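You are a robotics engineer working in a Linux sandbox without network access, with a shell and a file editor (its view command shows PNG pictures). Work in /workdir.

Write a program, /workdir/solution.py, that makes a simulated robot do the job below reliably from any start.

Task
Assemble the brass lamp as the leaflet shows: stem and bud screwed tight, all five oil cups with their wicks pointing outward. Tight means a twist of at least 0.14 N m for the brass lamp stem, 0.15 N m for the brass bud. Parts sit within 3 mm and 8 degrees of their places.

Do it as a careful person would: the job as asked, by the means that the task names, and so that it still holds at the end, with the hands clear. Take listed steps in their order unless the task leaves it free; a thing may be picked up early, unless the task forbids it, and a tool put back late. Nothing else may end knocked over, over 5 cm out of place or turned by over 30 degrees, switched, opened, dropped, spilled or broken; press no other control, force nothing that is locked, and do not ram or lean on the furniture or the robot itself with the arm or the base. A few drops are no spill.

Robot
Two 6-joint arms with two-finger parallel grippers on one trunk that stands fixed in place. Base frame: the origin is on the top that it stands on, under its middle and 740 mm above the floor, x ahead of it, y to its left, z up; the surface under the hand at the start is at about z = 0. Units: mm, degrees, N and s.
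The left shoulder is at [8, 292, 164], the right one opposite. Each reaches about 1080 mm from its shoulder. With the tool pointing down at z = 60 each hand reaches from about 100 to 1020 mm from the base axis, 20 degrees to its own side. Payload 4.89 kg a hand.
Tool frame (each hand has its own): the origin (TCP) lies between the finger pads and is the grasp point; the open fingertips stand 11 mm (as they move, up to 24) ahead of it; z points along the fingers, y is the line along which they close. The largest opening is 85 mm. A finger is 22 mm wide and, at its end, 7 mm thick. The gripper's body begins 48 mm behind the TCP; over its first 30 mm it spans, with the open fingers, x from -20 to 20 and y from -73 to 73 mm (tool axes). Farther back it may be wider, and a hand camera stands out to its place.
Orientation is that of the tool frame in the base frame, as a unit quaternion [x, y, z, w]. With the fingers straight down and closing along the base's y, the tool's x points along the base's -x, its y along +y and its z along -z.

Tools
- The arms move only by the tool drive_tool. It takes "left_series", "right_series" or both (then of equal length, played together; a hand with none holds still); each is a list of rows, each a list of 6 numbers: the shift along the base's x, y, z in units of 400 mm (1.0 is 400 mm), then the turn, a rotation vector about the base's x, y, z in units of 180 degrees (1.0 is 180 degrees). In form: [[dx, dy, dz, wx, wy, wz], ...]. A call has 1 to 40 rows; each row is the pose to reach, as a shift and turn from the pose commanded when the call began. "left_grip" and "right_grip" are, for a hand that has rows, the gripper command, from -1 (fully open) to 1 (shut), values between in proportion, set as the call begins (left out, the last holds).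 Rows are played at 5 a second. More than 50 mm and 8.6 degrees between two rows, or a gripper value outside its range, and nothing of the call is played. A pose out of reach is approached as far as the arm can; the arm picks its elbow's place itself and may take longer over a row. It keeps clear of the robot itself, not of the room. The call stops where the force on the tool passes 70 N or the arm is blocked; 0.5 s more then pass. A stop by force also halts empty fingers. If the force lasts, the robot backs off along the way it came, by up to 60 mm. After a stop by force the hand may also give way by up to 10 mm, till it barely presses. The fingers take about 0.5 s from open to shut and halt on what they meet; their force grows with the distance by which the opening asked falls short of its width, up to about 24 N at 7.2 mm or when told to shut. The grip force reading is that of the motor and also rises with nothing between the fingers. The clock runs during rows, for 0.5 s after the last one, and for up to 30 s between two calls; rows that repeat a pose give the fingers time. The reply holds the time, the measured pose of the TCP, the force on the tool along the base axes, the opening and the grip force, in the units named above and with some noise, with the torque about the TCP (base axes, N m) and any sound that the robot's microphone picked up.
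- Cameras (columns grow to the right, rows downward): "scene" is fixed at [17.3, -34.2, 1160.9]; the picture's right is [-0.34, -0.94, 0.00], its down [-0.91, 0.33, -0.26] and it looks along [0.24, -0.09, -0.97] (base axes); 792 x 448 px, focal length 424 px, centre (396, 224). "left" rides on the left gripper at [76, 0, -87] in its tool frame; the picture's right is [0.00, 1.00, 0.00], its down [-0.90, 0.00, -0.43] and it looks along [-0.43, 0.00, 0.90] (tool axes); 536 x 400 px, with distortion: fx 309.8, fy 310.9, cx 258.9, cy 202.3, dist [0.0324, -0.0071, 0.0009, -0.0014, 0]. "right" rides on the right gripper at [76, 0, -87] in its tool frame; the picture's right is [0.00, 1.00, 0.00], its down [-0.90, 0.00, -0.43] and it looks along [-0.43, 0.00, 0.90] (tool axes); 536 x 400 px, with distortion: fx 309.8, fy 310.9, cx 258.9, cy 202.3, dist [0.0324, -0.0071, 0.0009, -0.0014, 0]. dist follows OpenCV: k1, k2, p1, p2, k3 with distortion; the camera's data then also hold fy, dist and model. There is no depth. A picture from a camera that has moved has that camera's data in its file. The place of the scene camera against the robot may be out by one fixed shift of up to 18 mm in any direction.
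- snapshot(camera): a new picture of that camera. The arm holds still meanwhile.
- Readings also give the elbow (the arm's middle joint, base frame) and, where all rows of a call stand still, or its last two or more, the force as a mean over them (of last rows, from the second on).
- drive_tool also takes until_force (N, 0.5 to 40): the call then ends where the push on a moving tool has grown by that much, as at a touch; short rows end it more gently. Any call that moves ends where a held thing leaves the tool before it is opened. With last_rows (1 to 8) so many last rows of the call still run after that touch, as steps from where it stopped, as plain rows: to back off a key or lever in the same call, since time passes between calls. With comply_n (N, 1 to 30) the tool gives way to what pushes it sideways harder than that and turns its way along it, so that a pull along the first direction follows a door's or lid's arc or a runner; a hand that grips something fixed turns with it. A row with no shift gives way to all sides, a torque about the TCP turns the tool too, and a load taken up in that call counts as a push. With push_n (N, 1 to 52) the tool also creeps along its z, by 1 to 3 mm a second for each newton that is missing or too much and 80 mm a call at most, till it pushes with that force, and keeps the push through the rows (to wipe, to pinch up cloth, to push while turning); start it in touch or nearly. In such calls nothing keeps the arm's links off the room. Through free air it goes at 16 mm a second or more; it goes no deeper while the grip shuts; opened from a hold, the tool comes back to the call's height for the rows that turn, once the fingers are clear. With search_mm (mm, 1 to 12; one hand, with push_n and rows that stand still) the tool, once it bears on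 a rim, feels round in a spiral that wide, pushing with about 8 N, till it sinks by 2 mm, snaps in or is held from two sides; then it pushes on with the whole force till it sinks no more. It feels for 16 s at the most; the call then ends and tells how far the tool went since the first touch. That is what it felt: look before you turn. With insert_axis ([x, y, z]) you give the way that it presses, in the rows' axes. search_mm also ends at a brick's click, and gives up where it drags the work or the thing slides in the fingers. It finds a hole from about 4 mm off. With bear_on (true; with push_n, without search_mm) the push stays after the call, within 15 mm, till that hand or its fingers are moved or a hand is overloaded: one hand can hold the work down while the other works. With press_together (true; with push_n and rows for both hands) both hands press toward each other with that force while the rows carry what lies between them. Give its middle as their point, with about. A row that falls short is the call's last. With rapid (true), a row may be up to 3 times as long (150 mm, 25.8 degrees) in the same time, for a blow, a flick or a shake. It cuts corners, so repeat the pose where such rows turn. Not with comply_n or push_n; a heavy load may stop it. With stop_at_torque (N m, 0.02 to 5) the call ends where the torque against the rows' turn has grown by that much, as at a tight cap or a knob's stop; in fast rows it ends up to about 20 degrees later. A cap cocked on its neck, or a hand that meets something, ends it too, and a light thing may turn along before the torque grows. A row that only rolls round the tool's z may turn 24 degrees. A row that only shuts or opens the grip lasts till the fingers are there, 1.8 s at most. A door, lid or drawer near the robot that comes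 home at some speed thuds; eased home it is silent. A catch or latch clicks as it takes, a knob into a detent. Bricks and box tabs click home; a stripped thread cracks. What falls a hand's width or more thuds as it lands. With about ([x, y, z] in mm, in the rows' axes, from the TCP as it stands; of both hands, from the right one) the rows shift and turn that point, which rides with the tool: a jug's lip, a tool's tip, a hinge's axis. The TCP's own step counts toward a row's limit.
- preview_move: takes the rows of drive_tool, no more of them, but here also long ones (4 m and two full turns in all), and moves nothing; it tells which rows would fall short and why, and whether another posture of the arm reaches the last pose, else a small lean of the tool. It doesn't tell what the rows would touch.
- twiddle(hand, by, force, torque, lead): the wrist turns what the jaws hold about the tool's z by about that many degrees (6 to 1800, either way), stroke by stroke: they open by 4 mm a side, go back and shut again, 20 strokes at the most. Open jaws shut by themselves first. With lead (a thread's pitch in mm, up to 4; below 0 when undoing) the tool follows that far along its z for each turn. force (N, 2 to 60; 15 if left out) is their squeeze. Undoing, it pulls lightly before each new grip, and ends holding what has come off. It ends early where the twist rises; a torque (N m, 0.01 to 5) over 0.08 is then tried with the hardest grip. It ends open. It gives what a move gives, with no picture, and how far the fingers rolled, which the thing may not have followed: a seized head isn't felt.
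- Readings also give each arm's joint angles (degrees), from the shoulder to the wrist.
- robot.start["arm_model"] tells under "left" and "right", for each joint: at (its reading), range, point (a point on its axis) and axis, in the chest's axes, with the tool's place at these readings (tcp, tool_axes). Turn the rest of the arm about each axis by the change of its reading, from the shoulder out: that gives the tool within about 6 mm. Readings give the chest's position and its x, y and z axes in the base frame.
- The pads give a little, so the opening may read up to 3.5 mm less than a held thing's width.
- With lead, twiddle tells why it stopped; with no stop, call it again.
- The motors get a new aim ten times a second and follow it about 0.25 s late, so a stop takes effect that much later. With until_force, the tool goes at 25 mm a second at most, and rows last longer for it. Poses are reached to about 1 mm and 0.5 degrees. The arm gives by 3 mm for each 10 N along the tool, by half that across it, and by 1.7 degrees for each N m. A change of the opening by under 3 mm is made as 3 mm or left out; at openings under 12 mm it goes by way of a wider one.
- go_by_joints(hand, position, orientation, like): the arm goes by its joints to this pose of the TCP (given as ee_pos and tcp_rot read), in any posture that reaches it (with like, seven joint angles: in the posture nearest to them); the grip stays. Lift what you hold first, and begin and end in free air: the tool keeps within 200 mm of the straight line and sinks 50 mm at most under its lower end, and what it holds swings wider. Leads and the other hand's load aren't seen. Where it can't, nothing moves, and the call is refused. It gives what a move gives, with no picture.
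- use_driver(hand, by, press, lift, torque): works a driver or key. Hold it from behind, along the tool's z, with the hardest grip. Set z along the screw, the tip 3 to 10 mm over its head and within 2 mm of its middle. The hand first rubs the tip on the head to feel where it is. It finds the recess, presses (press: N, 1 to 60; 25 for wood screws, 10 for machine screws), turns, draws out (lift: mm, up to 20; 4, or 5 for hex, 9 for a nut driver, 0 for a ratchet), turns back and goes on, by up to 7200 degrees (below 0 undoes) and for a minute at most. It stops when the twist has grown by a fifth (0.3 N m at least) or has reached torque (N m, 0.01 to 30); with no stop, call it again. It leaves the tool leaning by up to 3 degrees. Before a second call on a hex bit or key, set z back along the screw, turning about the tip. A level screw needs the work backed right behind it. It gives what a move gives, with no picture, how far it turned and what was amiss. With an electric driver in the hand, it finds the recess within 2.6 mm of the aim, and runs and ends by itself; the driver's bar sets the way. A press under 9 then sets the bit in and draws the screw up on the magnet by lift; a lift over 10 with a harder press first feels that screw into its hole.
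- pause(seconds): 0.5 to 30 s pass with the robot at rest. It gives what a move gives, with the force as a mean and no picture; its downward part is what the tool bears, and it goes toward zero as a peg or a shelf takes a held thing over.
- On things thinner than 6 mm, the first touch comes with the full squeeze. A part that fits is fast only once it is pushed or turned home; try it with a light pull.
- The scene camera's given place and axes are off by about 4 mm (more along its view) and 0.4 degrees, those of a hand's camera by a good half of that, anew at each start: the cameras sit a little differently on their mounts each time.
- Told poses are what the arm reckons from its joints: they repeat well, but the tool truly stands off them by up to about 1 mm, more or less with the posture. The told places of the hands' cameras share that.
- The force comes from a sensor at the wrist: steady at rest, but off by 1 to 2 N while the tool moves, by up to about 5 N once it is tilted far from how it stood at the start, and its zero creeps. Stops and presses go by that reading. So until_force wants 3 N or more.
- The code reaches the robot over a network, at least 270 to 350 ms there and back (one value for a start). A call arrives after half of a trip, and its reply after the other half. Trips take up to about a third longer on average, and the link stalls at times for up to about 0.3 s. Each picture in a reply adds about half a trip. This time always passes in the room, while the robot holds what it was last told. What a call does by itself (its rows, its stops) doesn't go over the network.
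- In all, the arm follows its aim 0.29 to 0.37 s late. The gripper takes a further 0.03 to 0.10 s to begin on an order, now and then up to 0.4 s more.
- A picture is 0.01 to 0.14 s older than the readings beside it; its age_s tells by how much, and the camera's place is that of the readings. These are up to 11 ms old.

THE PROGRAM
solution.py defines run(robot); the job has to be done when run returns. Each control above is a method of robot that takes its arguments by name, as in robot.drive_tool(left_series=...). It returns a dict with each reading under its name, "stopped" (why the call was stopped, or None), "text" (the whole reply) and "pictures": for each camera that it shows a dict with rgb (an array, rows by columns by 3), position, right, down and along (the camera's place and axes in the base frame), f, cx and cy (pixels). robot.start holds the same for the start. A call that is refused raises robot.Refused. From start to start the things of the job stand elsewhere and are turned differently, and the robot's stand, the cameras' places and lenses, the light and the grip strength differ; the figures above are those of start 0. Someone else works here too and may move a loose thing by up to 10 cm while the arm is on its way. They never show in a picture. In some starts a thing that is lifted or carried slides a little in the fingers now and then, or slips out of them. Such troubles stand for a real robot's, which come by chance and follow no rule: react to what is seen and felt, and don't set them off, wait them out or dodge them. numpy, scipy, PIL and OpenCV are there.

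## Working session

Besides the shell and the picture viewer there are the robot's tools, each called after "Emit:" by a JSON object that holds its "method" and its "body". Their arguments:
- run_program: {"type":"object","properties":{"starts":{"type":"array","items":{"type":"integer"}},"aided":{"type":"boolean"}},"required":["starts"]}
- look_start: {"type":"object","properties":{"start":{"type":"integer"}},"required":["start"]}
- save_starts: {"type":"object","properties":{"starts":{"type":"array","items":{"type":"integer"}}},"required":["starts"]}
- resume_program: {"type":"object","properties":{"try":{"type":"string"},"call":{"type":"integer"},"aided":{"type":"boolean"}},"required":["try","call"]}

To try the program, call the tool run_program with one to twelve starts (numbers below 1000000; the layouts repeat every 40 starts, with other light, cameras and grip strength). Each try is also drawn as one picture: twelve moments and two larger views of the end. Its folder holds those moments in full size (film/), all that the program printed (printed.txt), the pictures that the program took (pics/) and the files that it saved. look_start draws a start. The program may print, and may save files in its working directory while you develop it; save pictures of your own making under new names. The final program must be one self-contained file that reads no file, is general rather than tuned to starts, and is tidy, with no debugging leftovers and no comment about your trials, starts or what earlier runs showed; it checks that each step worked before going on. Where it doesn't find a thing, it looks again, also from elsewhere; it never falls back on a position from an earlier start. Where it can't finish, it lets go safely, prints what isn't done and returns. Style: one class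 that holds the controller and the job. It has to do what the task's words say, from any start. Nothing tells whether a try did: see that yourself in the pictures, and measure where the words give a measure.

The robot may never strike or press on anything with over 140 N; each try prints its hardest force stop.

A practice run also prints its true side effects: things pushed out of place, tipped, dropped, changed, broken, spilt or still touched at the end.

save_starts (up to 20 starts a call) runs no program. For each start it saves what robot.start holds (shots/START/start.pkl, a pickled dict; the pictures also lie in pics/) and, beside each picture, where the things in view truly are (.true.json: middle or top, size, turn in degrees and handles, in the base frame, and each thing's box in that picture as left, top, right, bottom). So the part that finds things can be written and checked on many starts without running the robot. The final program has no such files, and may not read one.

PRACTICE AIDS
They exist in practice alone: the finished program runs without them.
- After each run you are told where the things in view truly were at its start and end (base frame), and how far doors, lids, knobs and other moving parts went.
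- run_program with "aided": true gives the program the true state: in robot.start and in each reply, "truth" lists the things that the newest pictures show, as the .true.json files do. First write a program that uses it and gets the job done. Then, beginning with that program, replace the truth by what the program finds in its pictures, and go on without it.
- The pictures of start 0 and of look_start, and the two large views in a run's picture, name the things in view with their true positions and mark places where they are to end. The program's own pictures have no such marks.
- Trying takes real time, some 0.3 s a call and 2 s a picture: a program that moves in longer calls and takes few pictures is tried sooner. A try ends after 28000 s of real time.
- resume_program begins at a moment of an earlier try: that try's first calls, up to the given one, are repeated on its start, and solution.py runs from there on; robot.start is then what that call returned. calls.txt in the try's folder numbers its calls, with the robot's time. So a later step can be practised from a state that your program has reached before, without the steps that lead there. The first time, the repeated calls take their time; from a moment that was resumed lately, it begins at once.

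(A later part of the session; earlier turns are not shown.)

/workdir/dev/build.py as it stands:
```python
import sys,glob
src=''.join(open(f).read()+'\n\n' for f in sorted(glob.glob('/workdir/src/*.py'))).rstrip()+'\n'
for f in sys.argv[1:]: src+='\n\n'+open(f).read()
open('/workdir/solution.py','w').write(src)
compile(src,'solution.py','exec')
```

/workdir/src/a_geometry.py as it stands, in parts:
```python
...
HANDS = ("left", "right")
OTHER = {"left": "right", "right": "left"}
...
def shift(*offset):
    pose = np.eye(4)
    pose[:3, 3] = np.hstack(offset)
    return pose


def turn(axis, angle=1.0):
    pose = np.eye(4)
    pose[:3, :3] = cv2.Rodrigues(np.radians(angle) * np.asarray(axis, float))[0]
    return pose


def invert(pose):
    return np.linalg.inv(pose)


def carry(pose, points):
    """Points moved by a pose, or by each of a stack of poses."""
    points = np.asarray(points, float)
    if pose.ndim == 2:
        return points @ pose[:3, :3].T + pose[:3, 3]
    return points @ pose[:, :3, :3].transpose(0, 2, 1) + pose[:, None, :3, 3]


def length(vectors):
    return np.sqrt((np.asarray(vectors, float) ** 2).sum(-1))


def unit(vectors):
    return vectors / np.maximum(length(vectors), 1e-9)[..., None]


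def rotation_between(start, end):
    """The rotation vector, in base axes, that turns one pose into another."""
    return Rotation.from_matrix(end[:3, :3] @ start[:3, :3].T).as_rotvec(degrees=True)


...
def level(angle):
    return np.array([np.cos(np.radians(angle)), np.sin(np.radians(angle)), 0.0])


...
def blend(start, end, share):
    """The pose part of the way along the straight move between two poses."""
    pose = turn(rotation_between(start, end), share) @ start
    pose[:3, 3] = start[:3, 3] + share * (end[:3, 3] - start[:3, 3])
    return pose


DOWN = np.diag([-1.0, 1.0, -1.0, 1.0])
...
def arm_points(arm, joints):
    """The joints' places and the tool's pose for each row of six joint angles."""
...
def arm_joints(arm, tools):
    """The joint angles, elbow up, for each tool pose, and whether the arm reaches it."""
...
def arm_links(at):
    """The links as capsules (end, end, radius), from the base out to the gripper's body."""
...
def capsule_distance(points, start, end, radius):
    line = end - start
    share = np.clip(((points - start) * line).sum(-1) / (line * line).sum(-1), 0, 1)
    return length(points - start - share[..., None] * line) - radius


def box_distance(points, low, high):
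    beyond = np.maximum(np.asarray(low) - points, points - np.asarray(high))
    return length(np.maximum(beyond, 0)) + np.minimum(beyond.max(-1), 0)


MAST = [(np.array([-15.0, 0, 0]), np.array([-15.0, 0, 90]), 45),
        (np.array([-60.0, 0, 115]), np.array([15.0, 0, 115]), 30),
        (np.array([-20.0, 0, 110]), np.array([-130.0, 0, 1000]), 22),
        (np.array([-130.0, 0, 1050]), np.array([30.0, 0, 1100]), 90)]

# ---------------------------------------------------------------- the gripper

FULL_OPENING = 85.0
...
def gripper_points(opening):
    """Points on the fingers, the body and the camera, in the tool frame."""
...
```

View /workdir/pics/a.png

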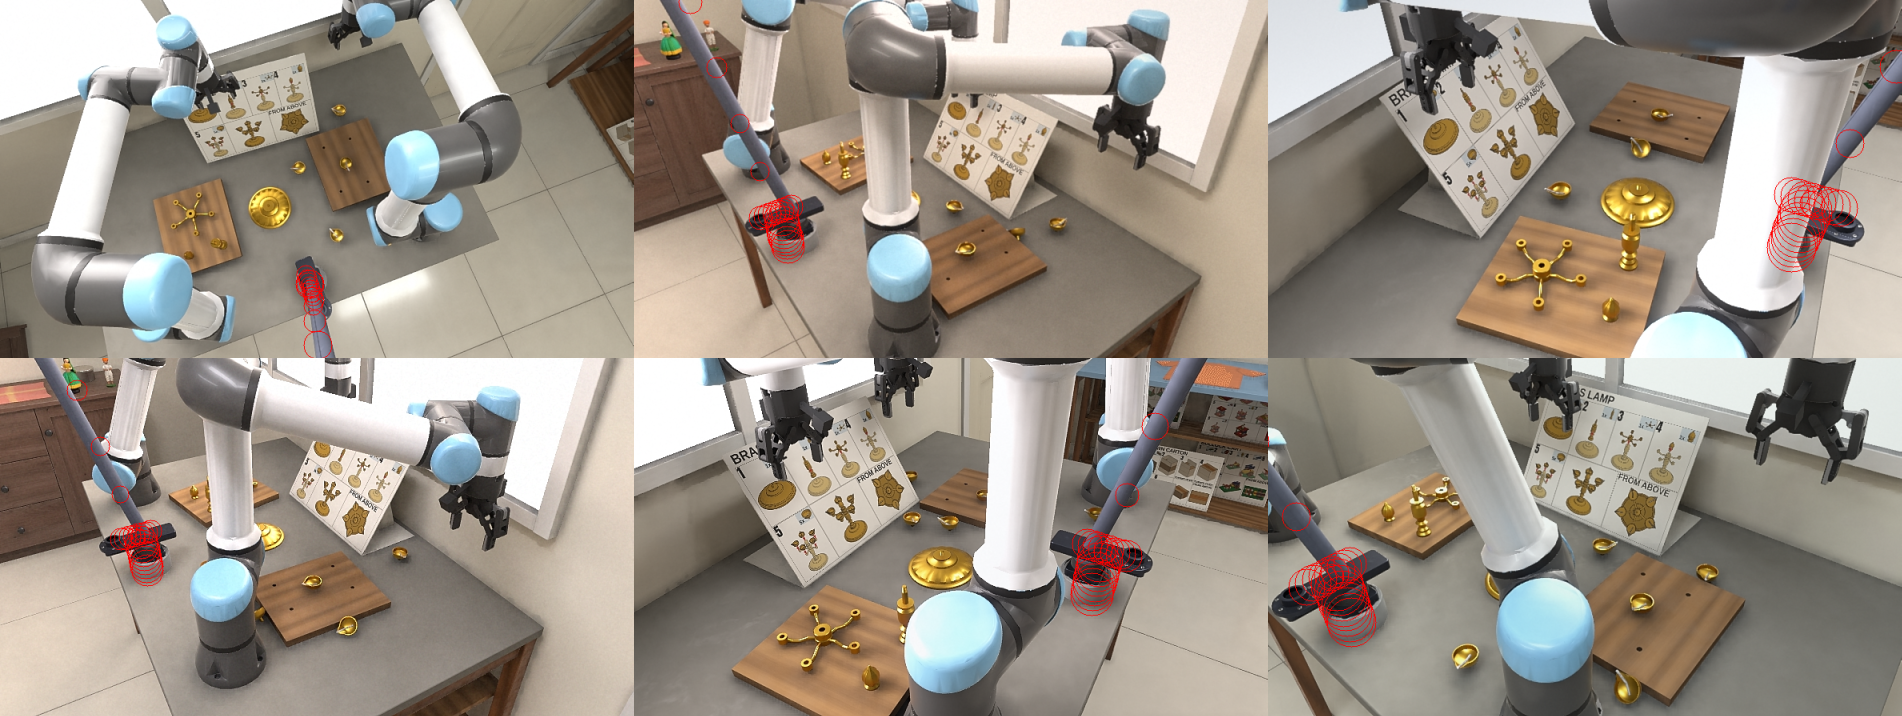

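```bash
cd /workdir; python3 - <<'E'
s=open('src/a_geometry.py').read()
a=s.index('MAST = ');b=s.index('# ---------------------------------------------------------------- the gripper')
s=s[:a]+'''MAST = [(np.array([0.0, 0, 0]), np.array([0.0, 0, 60]), 48),
        (np.array([-90.0, 0, 120]), np.array([30.0, 0, 125]), 28),
        (np.array([-15.0, 0, 125]), np.array([-140.0, 0, 1000]), 22),
        (np.array([-140.0, 0, 1050]), np.array([30.0, 0, 1100]), 90)]


'''+s[b:]
open('src/a_geometry.py','w').write(s)
E
cat > src/b_shapes.py <<'E'
# ---------------------------------------------------------------- the parts

SOCKET_CIRCLE, SOCKET_TOP, SOCKET_DEPTH = 67.0, 22.0, 11.0
CUP_RADIUS, CUP_RIM, CUP_WALL, SPOUT_TIP = 21.0, 29.5, 19.5, 30.0
BOARD_SIZE = np.array([280.0, 240.0, 20.0])
LEAFLET_WIDTH, LEAFLET_DEPTH, LEAFLET_HEIGHT = 420.0, 193.0, 265.0

PROFILES = {
    "foot": [(0, 0), (74, 0), (74, 4), (66, 9), (65, 12), (50, 20), (33, 26), (32, 29), (19, 34), (19, 36),
             (3.9, 36), (3.9, 46), (3, 47), (0, 47)],
    "stem": [(0, 0), (15, 0), (15, 5), (11.5, 9), (11.5, 14.5), (8, 19), (8, 28), (12.5, 31), (8, 35), (9, 43.5),
             (15, 51), (15, 75), (9, 80), (14, 83), (14, 86.5), (5, 86.5), (5, 109.5), (3.9, 110.5), (3.9, 119.5),
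             (3, 120.5), (0, 120.5)],
    "hub": [(5.3, 0), (14, 0), (15, 8), (15, 25), (14, 26), (5.3, 26)],
    "socket": [(0, 10), (8.5, 10), (8.5, SOCKET_TOP), (4.2, SOCKET_TOP), (4.2, 11), (0, 11)],
    "bud": [(0, 0), (11, 0), (11, 3), (8, 6), (11, 11), (13, 18), (12.5, 24), (9, 31), (4, 38), (0.7, 44), (0, 44)],
    "cup": [(0, 0), (3, 0), (3.9, 1), (3.9, 11), (8.5, 11), (17, 14.3), (CUP_RADIUS, CUP_WALL), (CUP_RADIUS, CUP_RIM),
            (19.2, CUP_RIM), (19.2, 22), (12, 19), (0, 18)],
}
GRID, GRID_MARGIN = 0.25, 30.0


def turned_body(name, centre=(0, 0, 0)):
    """A body of revolution, with a table of the distance to its surface by radius and height."""
    profile = np.array(PROFILES[name], float)
    reach, height = profile.max(0)
    cells = np.zeros((int((height + 2 * GRID_MARGIN) / GRID), int((reach + GRID_MARGIN) / GRID)), np.uint8)
    cv2.fillPoly(cells, [np.round((profile + (0, GRID_MARGIN)) / GRID).astype(np.int32)], 1)
    outside = ndimage.distance_transform_edt(1 - cells)
    inside = np.maximum(ndimage.distance_transform_edt(cells) - 1, 0)
    return SimpleNamespace(profile=profile, centre=np.array(centre, float), table=(outside - inside) * GRID)


def body_distance(body, points):
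    local = points - body.centre
    cell = np.stack([local[..., 2] + GRID_MARGIN, np.hypot(local[..., 0], local[..., 1])], -1) / GRID
    nearest = np.clip(cell, 0, np.array(body.table.shape) - 1)
    index = np.round(nearest).astype(int)
    return np.hypot(body.table[index[..., 0], index[..., 1]], length(cell - nearest) * GRID) \
        * np.where(body.table[index[..., 0], index[..., 1]] < 0, -1, 1)


def ring(radius, height, count, centre=(0, 0, 0)):
    angle = (np.arange(count) + 0.5) * 2 * np.pi / count
    return np.stack([radius * np.cos(angle), radius * np.sin(angle), np.full(count, height)], 1) + centre


def make_shape(bodies, rods=()):
    """A part as bodies of revolution and rods, with points on its surface and a sphere around it."""
    rods = [(np.array(start, float), np.array(end, float), radius) for start, end, radius in rods]
    points = np.vstack([ring(r, z, 12 if r > 6 else 4, body.centre) for body in bodies for r, z in body.profile if r]
                       + [np.linspace(start, end, 4) for start, end, _ in rods])
    middle = np.array([0, 0, points[:, 2].max() / 2])
    return SimpleNamespace(bodies=bodies, rods=rods, points=points, middle=middle, size=length(points - middle).max() + 3)


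ARM_BENDS = [(14, 9), (26, 9), (40, 4), (50, 6), (59, 15)]
SHAPES = {
    "foot": make_shape([turned_body("foot")]),
    "stem": make_shape([turned_body("stem")]),
    "bud": make_shape([turned_body("bud")]),
    "cup": make_shape([turned_body("cup")], [((15, 0, 20), (27, 0, 28), 2.5), ((17, 6, 25), (27, 0, 28), 2),
                                             ((17, -6, 25), (27, 0, 28), 2)]),
    "bracket": make_shape(
        [turned_body("hub")] + [turned_body("socket", SOCKET_CIRCLE * level(72 * k)) for k in range(5)],
        [(r0 * level(72 * k) + z0 * Z, r1 * level(72 * k) + z1 * Z, 2.5)
         for k in range(5) for (r0, z0), (r1, z1) in zip(ARM_BENDS, ARM_BENDS[1:])]),
}


def make_thing(kind, pose):
    return SimpleNamespace(kind=kind, pose=pose)


def middle_of(thing):
    return carry(thing.pose, SHAPES[thing.kind].middle)


def thing_distance(thing, points):
    """The signed distance from points to a part, a board or the leaflet with its stand."""
    local = carry(invert(thing.pose), points)
    if thing.kind == "board":
        return box_distance(local, BOARD_SIZE * (-0.5, -0.5, -1), BOARD_SIZE * (0.5, 0.5, 1))
    if thing.kind == "leaflet":
        face = local @ unit(np.array([-LEAFLET_HEIGHT, 0, LEAFLET_DEPTH]))
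        return np.maximum(face, box_distance(local, (0, -LEAFLET_WIDTH / 2, -20),
                                             (LEAFLET_DEPTH, LEAFLET_WIDTH / 2, LEAFLET_HEIGHT)))
    shape = SHAPES[thing.kind]
    distance = length(local - shape.middle) - shape.size
    close = distance < 40
    if close.any():
        near = local[close]
        distance[close] = np.min([body_distance(body, near) for body in shape.bodies]
                                 + [capsule_distance(near, *rod) for rod in shape.rods], 0)
    return distance
E
cat > src/d_motion.py <<'E'
# ---------------------------------------------------------------- the job

ROBOT_GAP, ROOM_GAP = 42.0, 25.0
PARKED = np.array([0.0, -5.0, 52.0, 47.0, 90.0, 0.0])


class LampAssembler:
    """Drives the two arms, keeps track of what stands on the table and assembles the lamp."""

    def __init__(self, robot):
        self.robot = robot
        self.reading = robot.start
        self.things = []
        self.arms = {}
        for hand in HANDS:
            base = np.add(robot.start["chest position"], robot.start["arm_model"][hand]["point"][0])
            tool = self.measured(hand)
            self.arms[hand] = SimpleNamespace(
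                side=-np.sign(base[1]), base=base, aim=tool, held=None, correction=np.eye(4),
                mount=invert(tool) @ camera_pose(robot.start["pictures"][hand]))

    # ------------------------------------------------------------ readings and plain moves

    def measured(self, hand):
        pose = shift(self.reading[hand + "_ee_pos"])
        pose[:3, :3] = Rotation.from_quat(self.reading[hand + "_tcp_rot"]).as_matrix()
        return pose

    def joints(self, hand):
        return np.delete(self.reading[hand + "_joint angles"], 2)

    def opening(self, hand):
        return self.reading[hand + "_opening"]

    @staticmethod
    def rows_for(start, poses):
        return [[*((pose[:3, 3] - start[:3, 3]) / 400), *(rotation_between(start, pose) / 180)] for pose in poses]

    def play(self, hand, poses, opening=None, **options):
        """One call of drive_tool; tells whether the hand got to the last pose."""
        arm = self.arms[hand]
        options[hand + "_series"] = self.rows_for(arm.aim, poses)
        if opening is not None:
            options[hand + "_grip"] = float(np.clip(1 - 2 * opening / FULL_OPENING, -1, 1))
        self.reading = self.robot.drive_tool(**options)
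        tool = self.measured(hand)
        arrived = (not self.reading["stopped"] and length(tool[:3, 3] - poses[-1][:3, 3]) < 4
                   and length(rotation_between(tool, poses[-1])) < 2)
        arm.aim = poses[-1] if arrived else tool
        return arrived

    def follow(self, hand, poses, **options):
        """Plays poses in as many calls as they need."""
        poses = list(poses)
        while poses:
            start = self.arms[hand].aim
            count = len(list(itertools.takewhile(lambda pose: length(rotation_between(start, pose)) < 165, poses[:40])))
            if not self.play(hand, poses[:count], **options):
                return False
            poses = poses[count:]
        return True

    @staticmethod
    def line(start, end, step=45.0):
        count = max(length(end[:3, 3] - start[:3, 3]) / step, length(rotation_between(start, end)) / 8, 1)
        return [blend(start, end, share) for share in np.linspace(0, 1, int(np.ceil(count)) + 1)[1:]]

    def slide(self, hand, goal, step=45.0, **options):
        return self.follow(hand, self.line(self.arms[hand].aim, goal, step) + [goal], **options)

    def set_jaws(self, hand, opening):
        self.play(hand, [self.arms[hand].aim] * 3, opening)

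    # ------------------------------------------------------------ keeping clear

    def room_distance(self, points, ignore=()):
        """The distance from points to the table, the wall behind it and the things on it."""
        distance = points[..., 2].copy()
        wall = 720.0
        for thing in self.things:
            if not any(thing is other for other in ignore):
                distance = np.minimum(distance, thing_distance(thing, points))
            if thing.kind == "leaflet":
                wall = thing.pose[0, 3] + LEAFLET_DEPTH + 45
        return np.minimum(distance, wall - points[..., 0])

    def room_gap(self, hand, joints, opening, held=None, ignore=()):
        """For each posture, how far the arm, the gripper and its load stay from everything in the room."""
        at = arm_points(self.arms[hand], joints)
        points = gripper_points(opening)
        if held is not None:
            points = np.vstack([points, carry(held.pose, SHAPES[held.kind].points)])
        gap = self.room_distance(carry(at.tool, points), ignore).min(1)
        for start, end, radius in arm_links(at)[3:]:
            centres = np.linspace(start, end, 7, axis=1)
            gap = np.minimum(gap, self.room_distance(centres, ignore).min(1) - radius - 10)
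        return gap

    def robot_gap(self, hand, joints, opening, other_joints=None):
        """For each posture, how far the arm stays from its own root, the mast and the other arm."""
        at = arm_points(self.arms[hand], joints)
        other = arm_points(self.arms[OTHER[hand]], self.joints(OTHER[hand]) if other_joints is None else other_joints)
        links = arm_links(at)
        centres = np.concatenate([np.linspace(start, end, 8 if k in (1, 3) else 3, axis=1)
                                  for k, (start, end, _) in enumerate(links[2:])], 1)
        radii = np.concatenate([[radius] * (8 if k in (1, 3) else 3) for k, (_, _, radius) in enumerate(links[2:])])
        wide = 45 + 0.12 * opening
        hand_centres = [(0, 0, -65), (0, wide, -60), (0, -wide, -60), (80, 0, -100),
                        (0, opening / 2, -15), (0, -opening / 2, -15), (0, opening / 2, 10), (0, -opening / 2, 10)]
        centres = np.concatenate([centres, carry(at.tool, hand_centres)], 1)
        radii = np.concatenate([radii, [35, 20, 20, 30, 18, 18, 12, 12]])
        other_hand = [tuple(carry(other.tool[0], [(0, y, -60), (0, y, 10)])) + (28,) for y in (-45, 45)]
        other_hand.append(tuple(carry(other.tool[0], [(0, 0, -100), (80, 0, -100)])) + (32,))
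        gap = np.min([(capsule_distance(centres, *link) - radii).min(1)
                      for link in MAST + arm_links(other) + other_hand], 0)
        for start, end, radius in links[:4]:
            own = capsule_distance(centres[:, -17:], start[:, None], end[:, None], radius) - radii[-17:]
            gap = np.minimum(gap, own.min(1))
        return gap

    def route(self, hand, goal):
        """Tool poses that lead to the goal by the joints, over whatever is in the way, or None."""
        arm = self.arms[hand]
        start = arm.aim
        routes = []
        for height in (0, 200, 270, 340, 430, 540):
            ends = [shift(0, 0, max(height - pose[2, 3], 0)) @ pose for pose in (start, goal)]
            rise, descent = self.line(start, ends[0]), self.line(ends[1], goal)
            rise, descent = (rise if ends[0][2, 3] > start[2, 3] else []), (descent if ends[1][2, 3] > goal[2, 3] else [])
            joints, reached = arm_joints(arm, ends)
            if height and not reached.all():
                continue
            for middle in (joints.mean(0), (joints.mean(0) * (2, 1, 1, 1, 1, 2) + PARKED * (0, 1, 1, 1, 1, 0)) / 2):
                fine = arm_points(arm, np.vstack([np.linspace(joints[0], middle, 60), np.linspace(middle, joints[1], 60)])).tool
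                turned = np.degrees(Rotation.from_matrix(fine[1:, :3, :3] @ fine[:-1, :3, :3].transpose(0, 2, 1)).magnitude())
                rows = np.cumsum(np.maximum(length(np.diff(fine[:, :3, 3], axis=0)) / 42, turned / 7.2))
                marks = np.searchsorted(rows, np.linspace(0, rows[-1], int(rows[-1]) + 2)[1:-1]) + 1
                across, previous = [], ends[0]
                for pose in list(fine[marks]) + [ends[1]]:
                    across += self.line(previous, pose, 49)
                    previous = pose
                poses = rise + across + descent
                margin = self.route_margin(hand, [start] + poses, len(rise), len(descent))
                if margin >= 0:
                    return poses
                routes.append((margin, poses))
        margin, poses = max(routes, key=lambda entry: entry[0])
        return poses if margin > -10 else None

    def route_margin(self, hand, poses, rising, descending):
        """How much room a route has to spare; its ends may be as tight as the poses it joins."""
        arm = self.arms[hand]
        dense = [pose for a, b in zip(poses, poses[1:]) for pose in (a, blend(a, b, 0.5))] + poses[-1:]
        joints, reached = arm_joints(arm, dense)
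        if not reached[2:].all():
            return -np.inf
        dense = np.array(dense)
        room = self.room_gap(hand, joints, self.opening(hand), arm.held)
        robot = self.robot_gap(hand, joints, self.opening(hand))
        from_start, to_goal = (length(dense[:, :3, 3] - dense[end, :3, 3]) for end in (0, -1))
        index = np.arange(len(dense))
        from_start[index <= 2 * rising] = to_goal[index >= len(dense) - 1 - 2 * descending] = 0
        room_needed = np.minimum(ROOM_GAP, np.minimum(room[0] + from_start / 4, room[-1] + to_goal / 4) - 1)
        robot_needed = np.minimum(ROBOT_GAP, np.minimum(robot[0] + from_start / 8, robot[-1] + to_goal / 8) - 4)
        spare = room - room_needed
        return min(np.where(room < 8, 10 * spare, spare).min(), (robot - robot_needed).min())

    def travel(self, hand, goal, opening=None):
        """Moves a hand through free air; tells whether it got there."""
        poses = self.route(hand, goal)
        return poses is not None and self.follow(hand, poses + [goal], opening=opening)

    def parked(self, swing):
        return PARKED + (swing, 0, 0, 0, 0, 0)

    def park(self, hand, swing=0.0):
        """Raises an arm out of the other's way, swung toward the middle by so many degrees."""
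        if np.abs(self.joints(hand) - self.parked(swing))[:4].max() < 3:
            return True
        joints = self.parked(swing)
        joints[5] = np.clip(self.joints(hand)[5], -120, 120)
        return self.travel(hand, arm_points(self.arms[hand], joints).tool[0])

    def reachable(self, hand, tools, opening, other_joints=None, room=ROOM_GAP, robot=ROBOT_GAP):
        """Which of the tool poses the hand can take with room to spare."""
        joints, good = arm_joints(self.arms[hand], tools)
        if good.any():
            good[good] = self.robot_gap(hand, joints[good], opening, other_joints) > robot
        if good.any():
            good[good] = self.room_gap(hand, joints[good], opening, self.arms[hand].held) > room
        return good

    def looking_at(self, hand, spot, distance, bearing, dip):
        """The tool pose whose camera sees a spot in the clear part of its picture, along a bearing and dip."""
        along = level(bearing) * np.cos(np.radians(dip)) - Z * np.sin(np.radians(dip))
        right = level(bearing + 90)
        camera = shift(spot - distance * along)
        camera[:3, :3] = np.stack([right, np.cross(along, right), along], 1)
        return camera @ turn(X, -8) @ invert(self.arms[hand].mount)
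E
cat > src/c_vision.py <<'E'
def camera_pose(picture):
    pose = shift(picture["position"])
    pose[:3, :3] = Rotation.from_matrix(np.stack([picture[axis] for axis in ("right", "down", "along")], 1)).as_matrix()
    return pose
E
cat > dev/truth.py <<'E'
import pickle, time
def from_truth(t):
    n = t['name']; c = np.array(t['centre']); z0 = t['foot_top_z'][0]; yaw = t['yaw']
    if 'board' in n: return make_thing('board', shift(c[0], c[1], 0) @ turn(Z, yaw+90))
    if 'leaflet' in n: return make_thing('leaflet', shift(c[0], c[1], 0) @ turn(Z, yaw+90) @ shift(-96.5, 0, 0))
    k = n.split()[-1]
    if k == 'cup' and t['tilt']: return make_thing(k, shift(c[0], c[1], 0) @ turn(Z, yaw-90))
    off = {'cup': -4.5, 'bracket': -6.4}.get(k, 0)
    return make_thing(k, shift(c[0], c[1], z0) @ turn(Z, yaw-90) @ shift(off, 0, 0))
class Dev(LampAssembler):
    def __init__(s, robot):
        super().__init__(robot); s.log = []; s.truth = []; s.note(robot.start); s.t0 = time.time()
    def note(s, r):
        for t in r.get('truth', []):
            same = [k for k, u in enumerate(s.truth) if u['name'] == t['name'] and ('cup' != t['name'][-3:] or np.linalg.norm(np.subtract(u['centre'], t['centre'])) < 15)]
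            if same: s.truth[same[0]] = t
            else: s.truth.append(t)
        s.things = [from_truth(t) for t in s.truth if 'T' not in getattr(s, 'skip', '') or True]
    def snap(s, cam, tag='', update=True):
        r = s.robot.snapshot(camera=cam)
        if update: s.note(r)
        p = dict(r['pictures'][cam]); p['rgb'] = cv2.imencode('.png', p['rgb'])[1]
        s.log.append(dict(cam=cam, tag=tag, pic=p, truth=r.get('truth'), reading={k: v for k, v in s.reading.items() if k not in ('truth', 'pictures')}, mount=s.arms[cam].mount if cam in s.arms else None))
        return r
    def say(s, *a): print('[%.0f %.0f]' % (s.reading['time'], time.time()-s.t0), *a)
    def save(s): pickle.dump(dict(log=s.log, truth=s.truth), open('log.pkl', 'wb'))
E
cat > dev/c1.py <<'E'
def run(robot):
    c = Dev(robot)
    try: collect(c)
    finally: c.save()
def go(c, h, T, tag):
    ok = c.travel(h, T)
    if not ok: c.say('FAIL', h, tag, np.round(T[:3, 3]), c.reading[h+'_ee_pos'], c.reading['stopped'])
    else: c.snap(h, tag)
    return ok
def around(c, h, spot, dist, n, tag, dips=(70, 60, 80, 50)):
    arm = c.arms[h]; th = arm.side*arm_joints(arm, shift(spot+100*Z) @ DOWN)[0][0, 0]
    got = 0
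    for b0 in {1: [0], 2: [-50, 50], 3: [-100, 0, 100], 4: [-135, -45, 45, 135]}[n]:
        cands = [c.looking_at(h, spot, d, th+b0+db, dip) for d in (dist, dist+50, dist+110) for dip in dips for db in (0, 20, -20, 40, -40)]
        ok = c.reachable(h, cands, 85)
        if ok.any(): got += go(c, h, cands[int(np.argmax(ok))], tag)
    c.say(tag, h, np.round(spot), 'views', got)
    return got
def collect(c):
    for h in HANDS:
        c.slide(h, shift(0, 0, 400-c.arms[h].aim[2, 3]) @ c.arms[h].aim)
    c.say(c.park('left'), c.park('right'))
    c.snap('left', 'park'); c.snap('right', 'park')
    for h in HANDS:
        s = -c.arms[h].side
        for spot, b, dip in (((400, 400*s, 0), 0, 85), ((420, 80*s, 0), 0, 85), ((180, -150*s, 0), -90*s, 75), ((250, -400*s, 0), -90*s, 62)):
            go(c, h, c.looking_at(h, np.array(spot, float), 520, b, dip), 'over')
        c.say('over', h)
        mine = [t for t in c.things if t.kind in SHAPES]
        for t in mine:
            if t.kind == 'foot': around(c, h, t.pose[:3, 3]+25*Z, 200, 4, 'foot', (72,))
        for t in mine:
            p = middle_of(t)
            if h == 'left' and t.kind in ('stem', 'bracket', 'bud'): around(c, h, p, 190, 2, t.kind)
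        if h == 'right':
            for t in mine:
                if t.kind == 'cup': around(c, h, middle_of(t), 170, 2, t.kind)
        c.park(h)
    c.snap('scene', 'end')
E
python3 dev/build.py dev/truth.py dev/c1.py
```

```text
(no output)
```

Emit:
{"method": "run_program", "body": {"starts": [2,8,10,17], "aided": true}}

```text
start 2: the program ran to its end; ended at 163 s after 75 calls; force stops 0; side effects: none; picture: runs/012_start2/film.png
truly, at the start (base frame, mm): brass lamp foot middle [249.0, -18.0, 24.0], turned -66.0 degrees; five-armed brass bracket middle [312.0, 264.0, 33.0], turned -98.0 degrees; brass oil cup middle [2.0, -164.0, 15.0], turned 30.0 degrees; brass oil cup middle [297.0, -453.0, 9.0], turned -39.0 degrees; brass oil cup middle [276.0, -295.0, 24.0], turned -90.0 degrees; brass oil cup middle [394.0, -125.0, 15.0], turned -158.0 degrees; brass oil cup middle [248.0, -177.0, 15.0], turned 36.0 degrees; brass lamp stem middle [179.0, 211.0, 80.0], turned -98.0 degrees; brass bud middle [194.0, 320.0, 42.0], turned -98.0 degrees; brass lamp leaflet middle [554.0, -41.0, 133.0], turned -92.0 degrees; oil cup board middle [280.0, -315.0, 10.0], turned -90.0 degrees
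truly, at the end (base frame, mm): brass lamp foot middle [249.0, -18.0, 24.0], turned -66.0 degrees; five-armed brass bracket middle [312.0, 264.0, 33.0], turned -98.0 degrees; brass oil cup middle [2.0, -164.0, 15.0], turned 30.0 degrees; brass oil cup middle [297.0, -453.0, 9.0], turned -39.0 degrees; brass oil cup middle [276.0, -295.0, 24.0], turned -90.0 degrees; brass oil cup middle [394.0, -125.0, 15.0], turned -158.0 degrees; brass oil cup middle [248.0, -177.0, 15.0], turned 36.0 degrees; brass lamp stem middle [179.0, 211.0, 80.0], turned -98.0 degrees; brass bud middle [194.0, 320.0, 42.0], turned -98.0 degrees
[9 8] True True
[22 25] over left
[40 42] foot left [249. -18.  25.] views 4
[50 52] bracket left [318. 263.  33.] views 2
[59 60] stem left [179. 211.  80.] views 2
[70 70] bud left [194. 320.  42.] views 2
[86 87] over right
[107 107] foot right [249. -18.  25.] views 4
[119 118] cup right [  -0. -160.   15.] views 2
[132 132] cup right [ 297. -453.   15.] views 2
[140 143] cup right [ 280. -295.   24.] views 2
[149 153] cup right [ 396. -129.   15.] views 2
[158 164] cup right [ 245. -173.   15.] views 2

start 8: the program ran to its end; ended at 171 s after 74 calls; force stops 0; side effects: none; picture: runs/012_start8/film.png
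truly, at the start (base frame, mm): brass lamp foot middle [309.0, -15.0, 24.0], turned -77.0 degrees; five-armed brass bracket middle [344.0, 266.0, 33.0], turned -79.0 degrees; brass oil cup middle [330.0, -467.0, 9.0], turned -88.0 degrees; brass oil cup middle [164.0, -332.0, 9.0], turned -167.0 degrees; brass oil cup middle [321.0, -311.0, 24.0], turned -92.0 degrees; brass oil cup middle [128.0, -103.0, 15.0], turned 109.0 degrees; brass oil cup middle [599.0, -314.0, 15.0], turned -13.0 degrees; brass lamp stem middle [236.0, 173.0, 80.0], turned -79.0 degrees; brass bud middle [214.0, 280.0, 42.0], turned -79.0 degrees; brass lamp leaflet middle [609.0, -33.0, 133.0], turned -88.0 degrees; oil cup board middle [324.0, -331.0, 10.0], turned -92.0 degrees
truly, at the end (base frame, mm): brass lamp foot middle [309.0, -15.0, 24.0], turned -77.0 degrees; five-armed brass bracket middle [344.0, 266.0, 33.0], turned -79.0 degrees; brass oil cup middle [330.0, -467.0, 9.0], turned -88.0 degrees; brass oil cup middle [164.0, -332.0, 9.0], turned -167.0 degrees; brass oil cup middle [321.0, -311.0, 24.0], turned -92.0 degrees; brass oil cup middle [128.0, -103.0, 15.0], turned 109.0 degrees; brass oil cup middle [599.0, -314.0, 15.0], turned -13.0 degrees; brass lamp stem middle [236.0, 173.0, 80.0], turned -79.0 degrees; brass bud middle [214.0, 280.0, 42.0], turned -79.0 degrees
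[10 8] True True
[24 25] over left
[42 45] foot left [309. -15.  25.] views 4
[53 54] bracket left [350. 267.  33.] views 2
[63 64] stem left [236. 173.  80.] views 2
[72 74] bud left [214. 280.  42.] views 2
[90 90] over right
[111 110] foot right [309. -15.  25.] views 4
[127 126] cup right [ 330. -467.   15.] views 2
[133 132] cup right [ 164. -332.   15.] views 1
[141 142] cup right [ 325. -311.   24.] views 2
[149 151] cup right [ 124. -104.   15.] views 2
[165 171] cup right [ 600. -310.   15.] views 2

start 10: the program crashed; ended at 47 s after 24 calls; force stops 0; side effects: none; picture: runs/012_start10/film.png
truly, at the start (base frame, mm): brass lamp foot middle [310.0, -117.0, 24.0], turned -90.0 degrees; five-armed brass bracket middle [351.0, 213.0, 33.0], turned -90.0 degrees; brass oil cup middle [115.0, -242.0, 15.0], turned 137.0 degrees; brass oil cup middle [515.0, -449.0, 15.0], turned 86.0 degrees; brass oil cup middle [326.0, -345.0, 24.0], turned -90.0 degrees; brass oil cup middle [450.0, -219.0, 12.0], turned 61.0 degrees; brass oil cup middle [485.0, -363.0, 15.0], turned -62.0 degrees; brass lamp stem middle [227.0, 143.0, 80.0], turned -90.0 degrees; brass bud middle [228.0, 253.0, 42.0], turned -90.0 degrees; brass lamp leaflet middle [607.0, -71.0, 133.0], turned -89.0 degrees; oil cup board middle [330.0, -365.0, 10.0], turned -90.0 degrees; stem board middle [312.0, 213.0, 16.0], turned -90.0 degrees
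truly, at the end (base frame, mm): brass lamp foot middle [310.0, -117.0, 24.0], turned -90.0 degrees; five-armed brass bracket middle [351.0, 213.0, 33.0], turned -90.0 degrees; brass oil cup middle [115.0, -242.0, 15.0], turned 137.0 degrees; brass oil cup middle [515.0, -449.0, 15.0], turned 86.0 degrees; brass oil cup middle [326.0, -345.0, 24.0], turned -90.0 degrees; brass oil cup middle [450.0, -219.0, 12.0], turned 61.0 degrees; brass oil cup middle [485.0, -363.0, 15.0], turned -62.0 degrees; brass lamp stem middle [227.0, 143.0, 80.0], turned -90.0 degrees; brass bud middle [228.0, 253.0, 42.0], turned -90.0 degrees; stem board middle [312.0, 213.0, 16.0], turned -90.0 degrees; brass lamp leaflet middle [607.0, -71.0, 133.0], turned -89.0 degrees; brown carton front bottom flap middle [316.0, 400.0, -248.0], turned to 0.0 degrees (shut 90.0, open 0.0); brown carton left wall middle [400.0, 430.0, -242.0], turned to 2.0 degrees (shut 90.0, open 0.0); brown carton left bottom flap middle [320.0, 430.0, -242.0], turned to 0.0 degrees (shut 90.0, open 0.0)
truly, parts that move: brown carton front bottom flap turns from 90 (shut) to 0 (open) degrees: 0 at the start, 0 to 0 on the way, 0 at the end; brown carton left wall turns from 90 (shut) to 0 (open) degrees: 2 at the start, 2 to 2 on the way, 2 at the end; brown carton left bottom flap turns from 90 (shut) to 0 (open) degrees: 0 at the start, 0 to 0 on the way, 0 at the end
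[9 7] True True
[23 23] over left
[41 39] foot left [ 310. -117.   25.] views 4
Traceback (most recent call last):
  File "solution.py", line 531, in run
    try: collect(c)
         ~~~~~~~^^^
  File "solution.py", line 562, in collect
    if h == 'left' and t.kind in ('stem', 'bracket', 'bud'): around(c, h, p, 190, 2, t.kind)
                                                             ~~~~~~^^^^^^^^^^^^^^^^^^^^^^^^^
  File "solution.py", line 544, in around
    if ok.any(): got += go(c, h, cands[int(np.argmax(ok))], tag)
                        ~~^^^^^^^^^^^^^^^^^^^^^^^^^^^^^^^^^^^^^^
  File "solution.py", line 536, in go
    else: c.snap(h, tag)
          ~~~~~~^^^^^^^^
  File "solution.py", line 521, in snap
    if update: s.note(r)
               ~~~~~~^^^
  File "solution.py", line 518, in note
    s.things = [from_truth(t) for t in s.truth if 'T' not in getattr(s, 'skip', '') or True]
                ~~~~~~~~~~^^^
  File "solution.py", line 503, in from_truth
    n = t['name']; c = np.array(t['centre']); z0 = t['foot_top_z'][0]; yaw = t['yaw']
                                                   ~^^^^^^^^^^^^^^
KeyError: 'foot_top_z'

start 17: the program ran to its end; ended at 168 s after 74 calls; force stops 0; side effects: none; picture: runs/012_start17/film.png
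truly, at the start (base frame, mm): brass lamp foot middle [280.0, -19.0, 24.0], turned -95.0 degrees; five-armed brass bracket middle [343.0, 286.0, 33.0], turned -99.0 degrees; brass oil cup middle [162.0, -258.0, 9.0], turned -83.0 degrees; brass oil cup middle [159.0, -355.0, 9.0], turned -114.0 degrees; brass oil cup middle [326.0, -283.0, 24.0], turned -90.0 degrees; brass oil cup middle [321.0, -150.0, 9.0], turned -148.0 degrees; brass oil cup middle [518.0, -275.0, 15.0], turned -5.0 degrees; brass lamp stem middle [209.0, 235.0, 80.0], turned -99.0 degrees; brass lamp leaflet middle [606.0, 6.0, 133.0], turned -90.0 degrees; oil cup board middle [331.0, -303.0, 10.0], turned -90.0 degrees
truly, at the end (base frame, mm): brass lamp foot middle [280.0, -19.0, 24.0], turned -95.0 degrees; five-armed brass bracket middle [343.0, 286.0, 33.0], turned -99.0 degrees; brass oil cup middle [162.0, -258.0, 9.0], turned -83.0 degrees; brass oil cup middle [159.0, -355.0, 9.0], turned -114.0 degrees; brass oil cup middle [326.0, -283.0, 24.0], turned -90.0 degrees; brass oil cup middle [321.0, -150.0, 9.0], turned -148.0 degrees; brass oil cup middle [518.0, -275.0, 15.0], turned -5.0 degrees; brass lamp stem middle [209.0, 235.0, 80.0], turned -99.0 degrees; brass bud middle [226.0, 344.0, 42.0], turned -99.0 degrees
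[9 7] True True
[24 24] over left
[42 40] foot left [280. -19.  25.] views 4
[52 49] bracket left [349. 285.  33.] views 2
[62 58] stem left [209. 235.  80.] views 2
[72 67] bud left [226. 344.  42.] views 2
[90 84] over right
[112 105] foot right [280. -19.  25.] views 4
[126 117] cup right [ 162. -258.   15.] views 2
[133 125] cup right [ 159. -355.   15.] views 1
[142 134] cup right [ 330. -283.   24.] views 2
[151 145] cup right [ 321. -150.   15.] views 2
[163 159] cup right [ 518. -271.   15.] views 2
```

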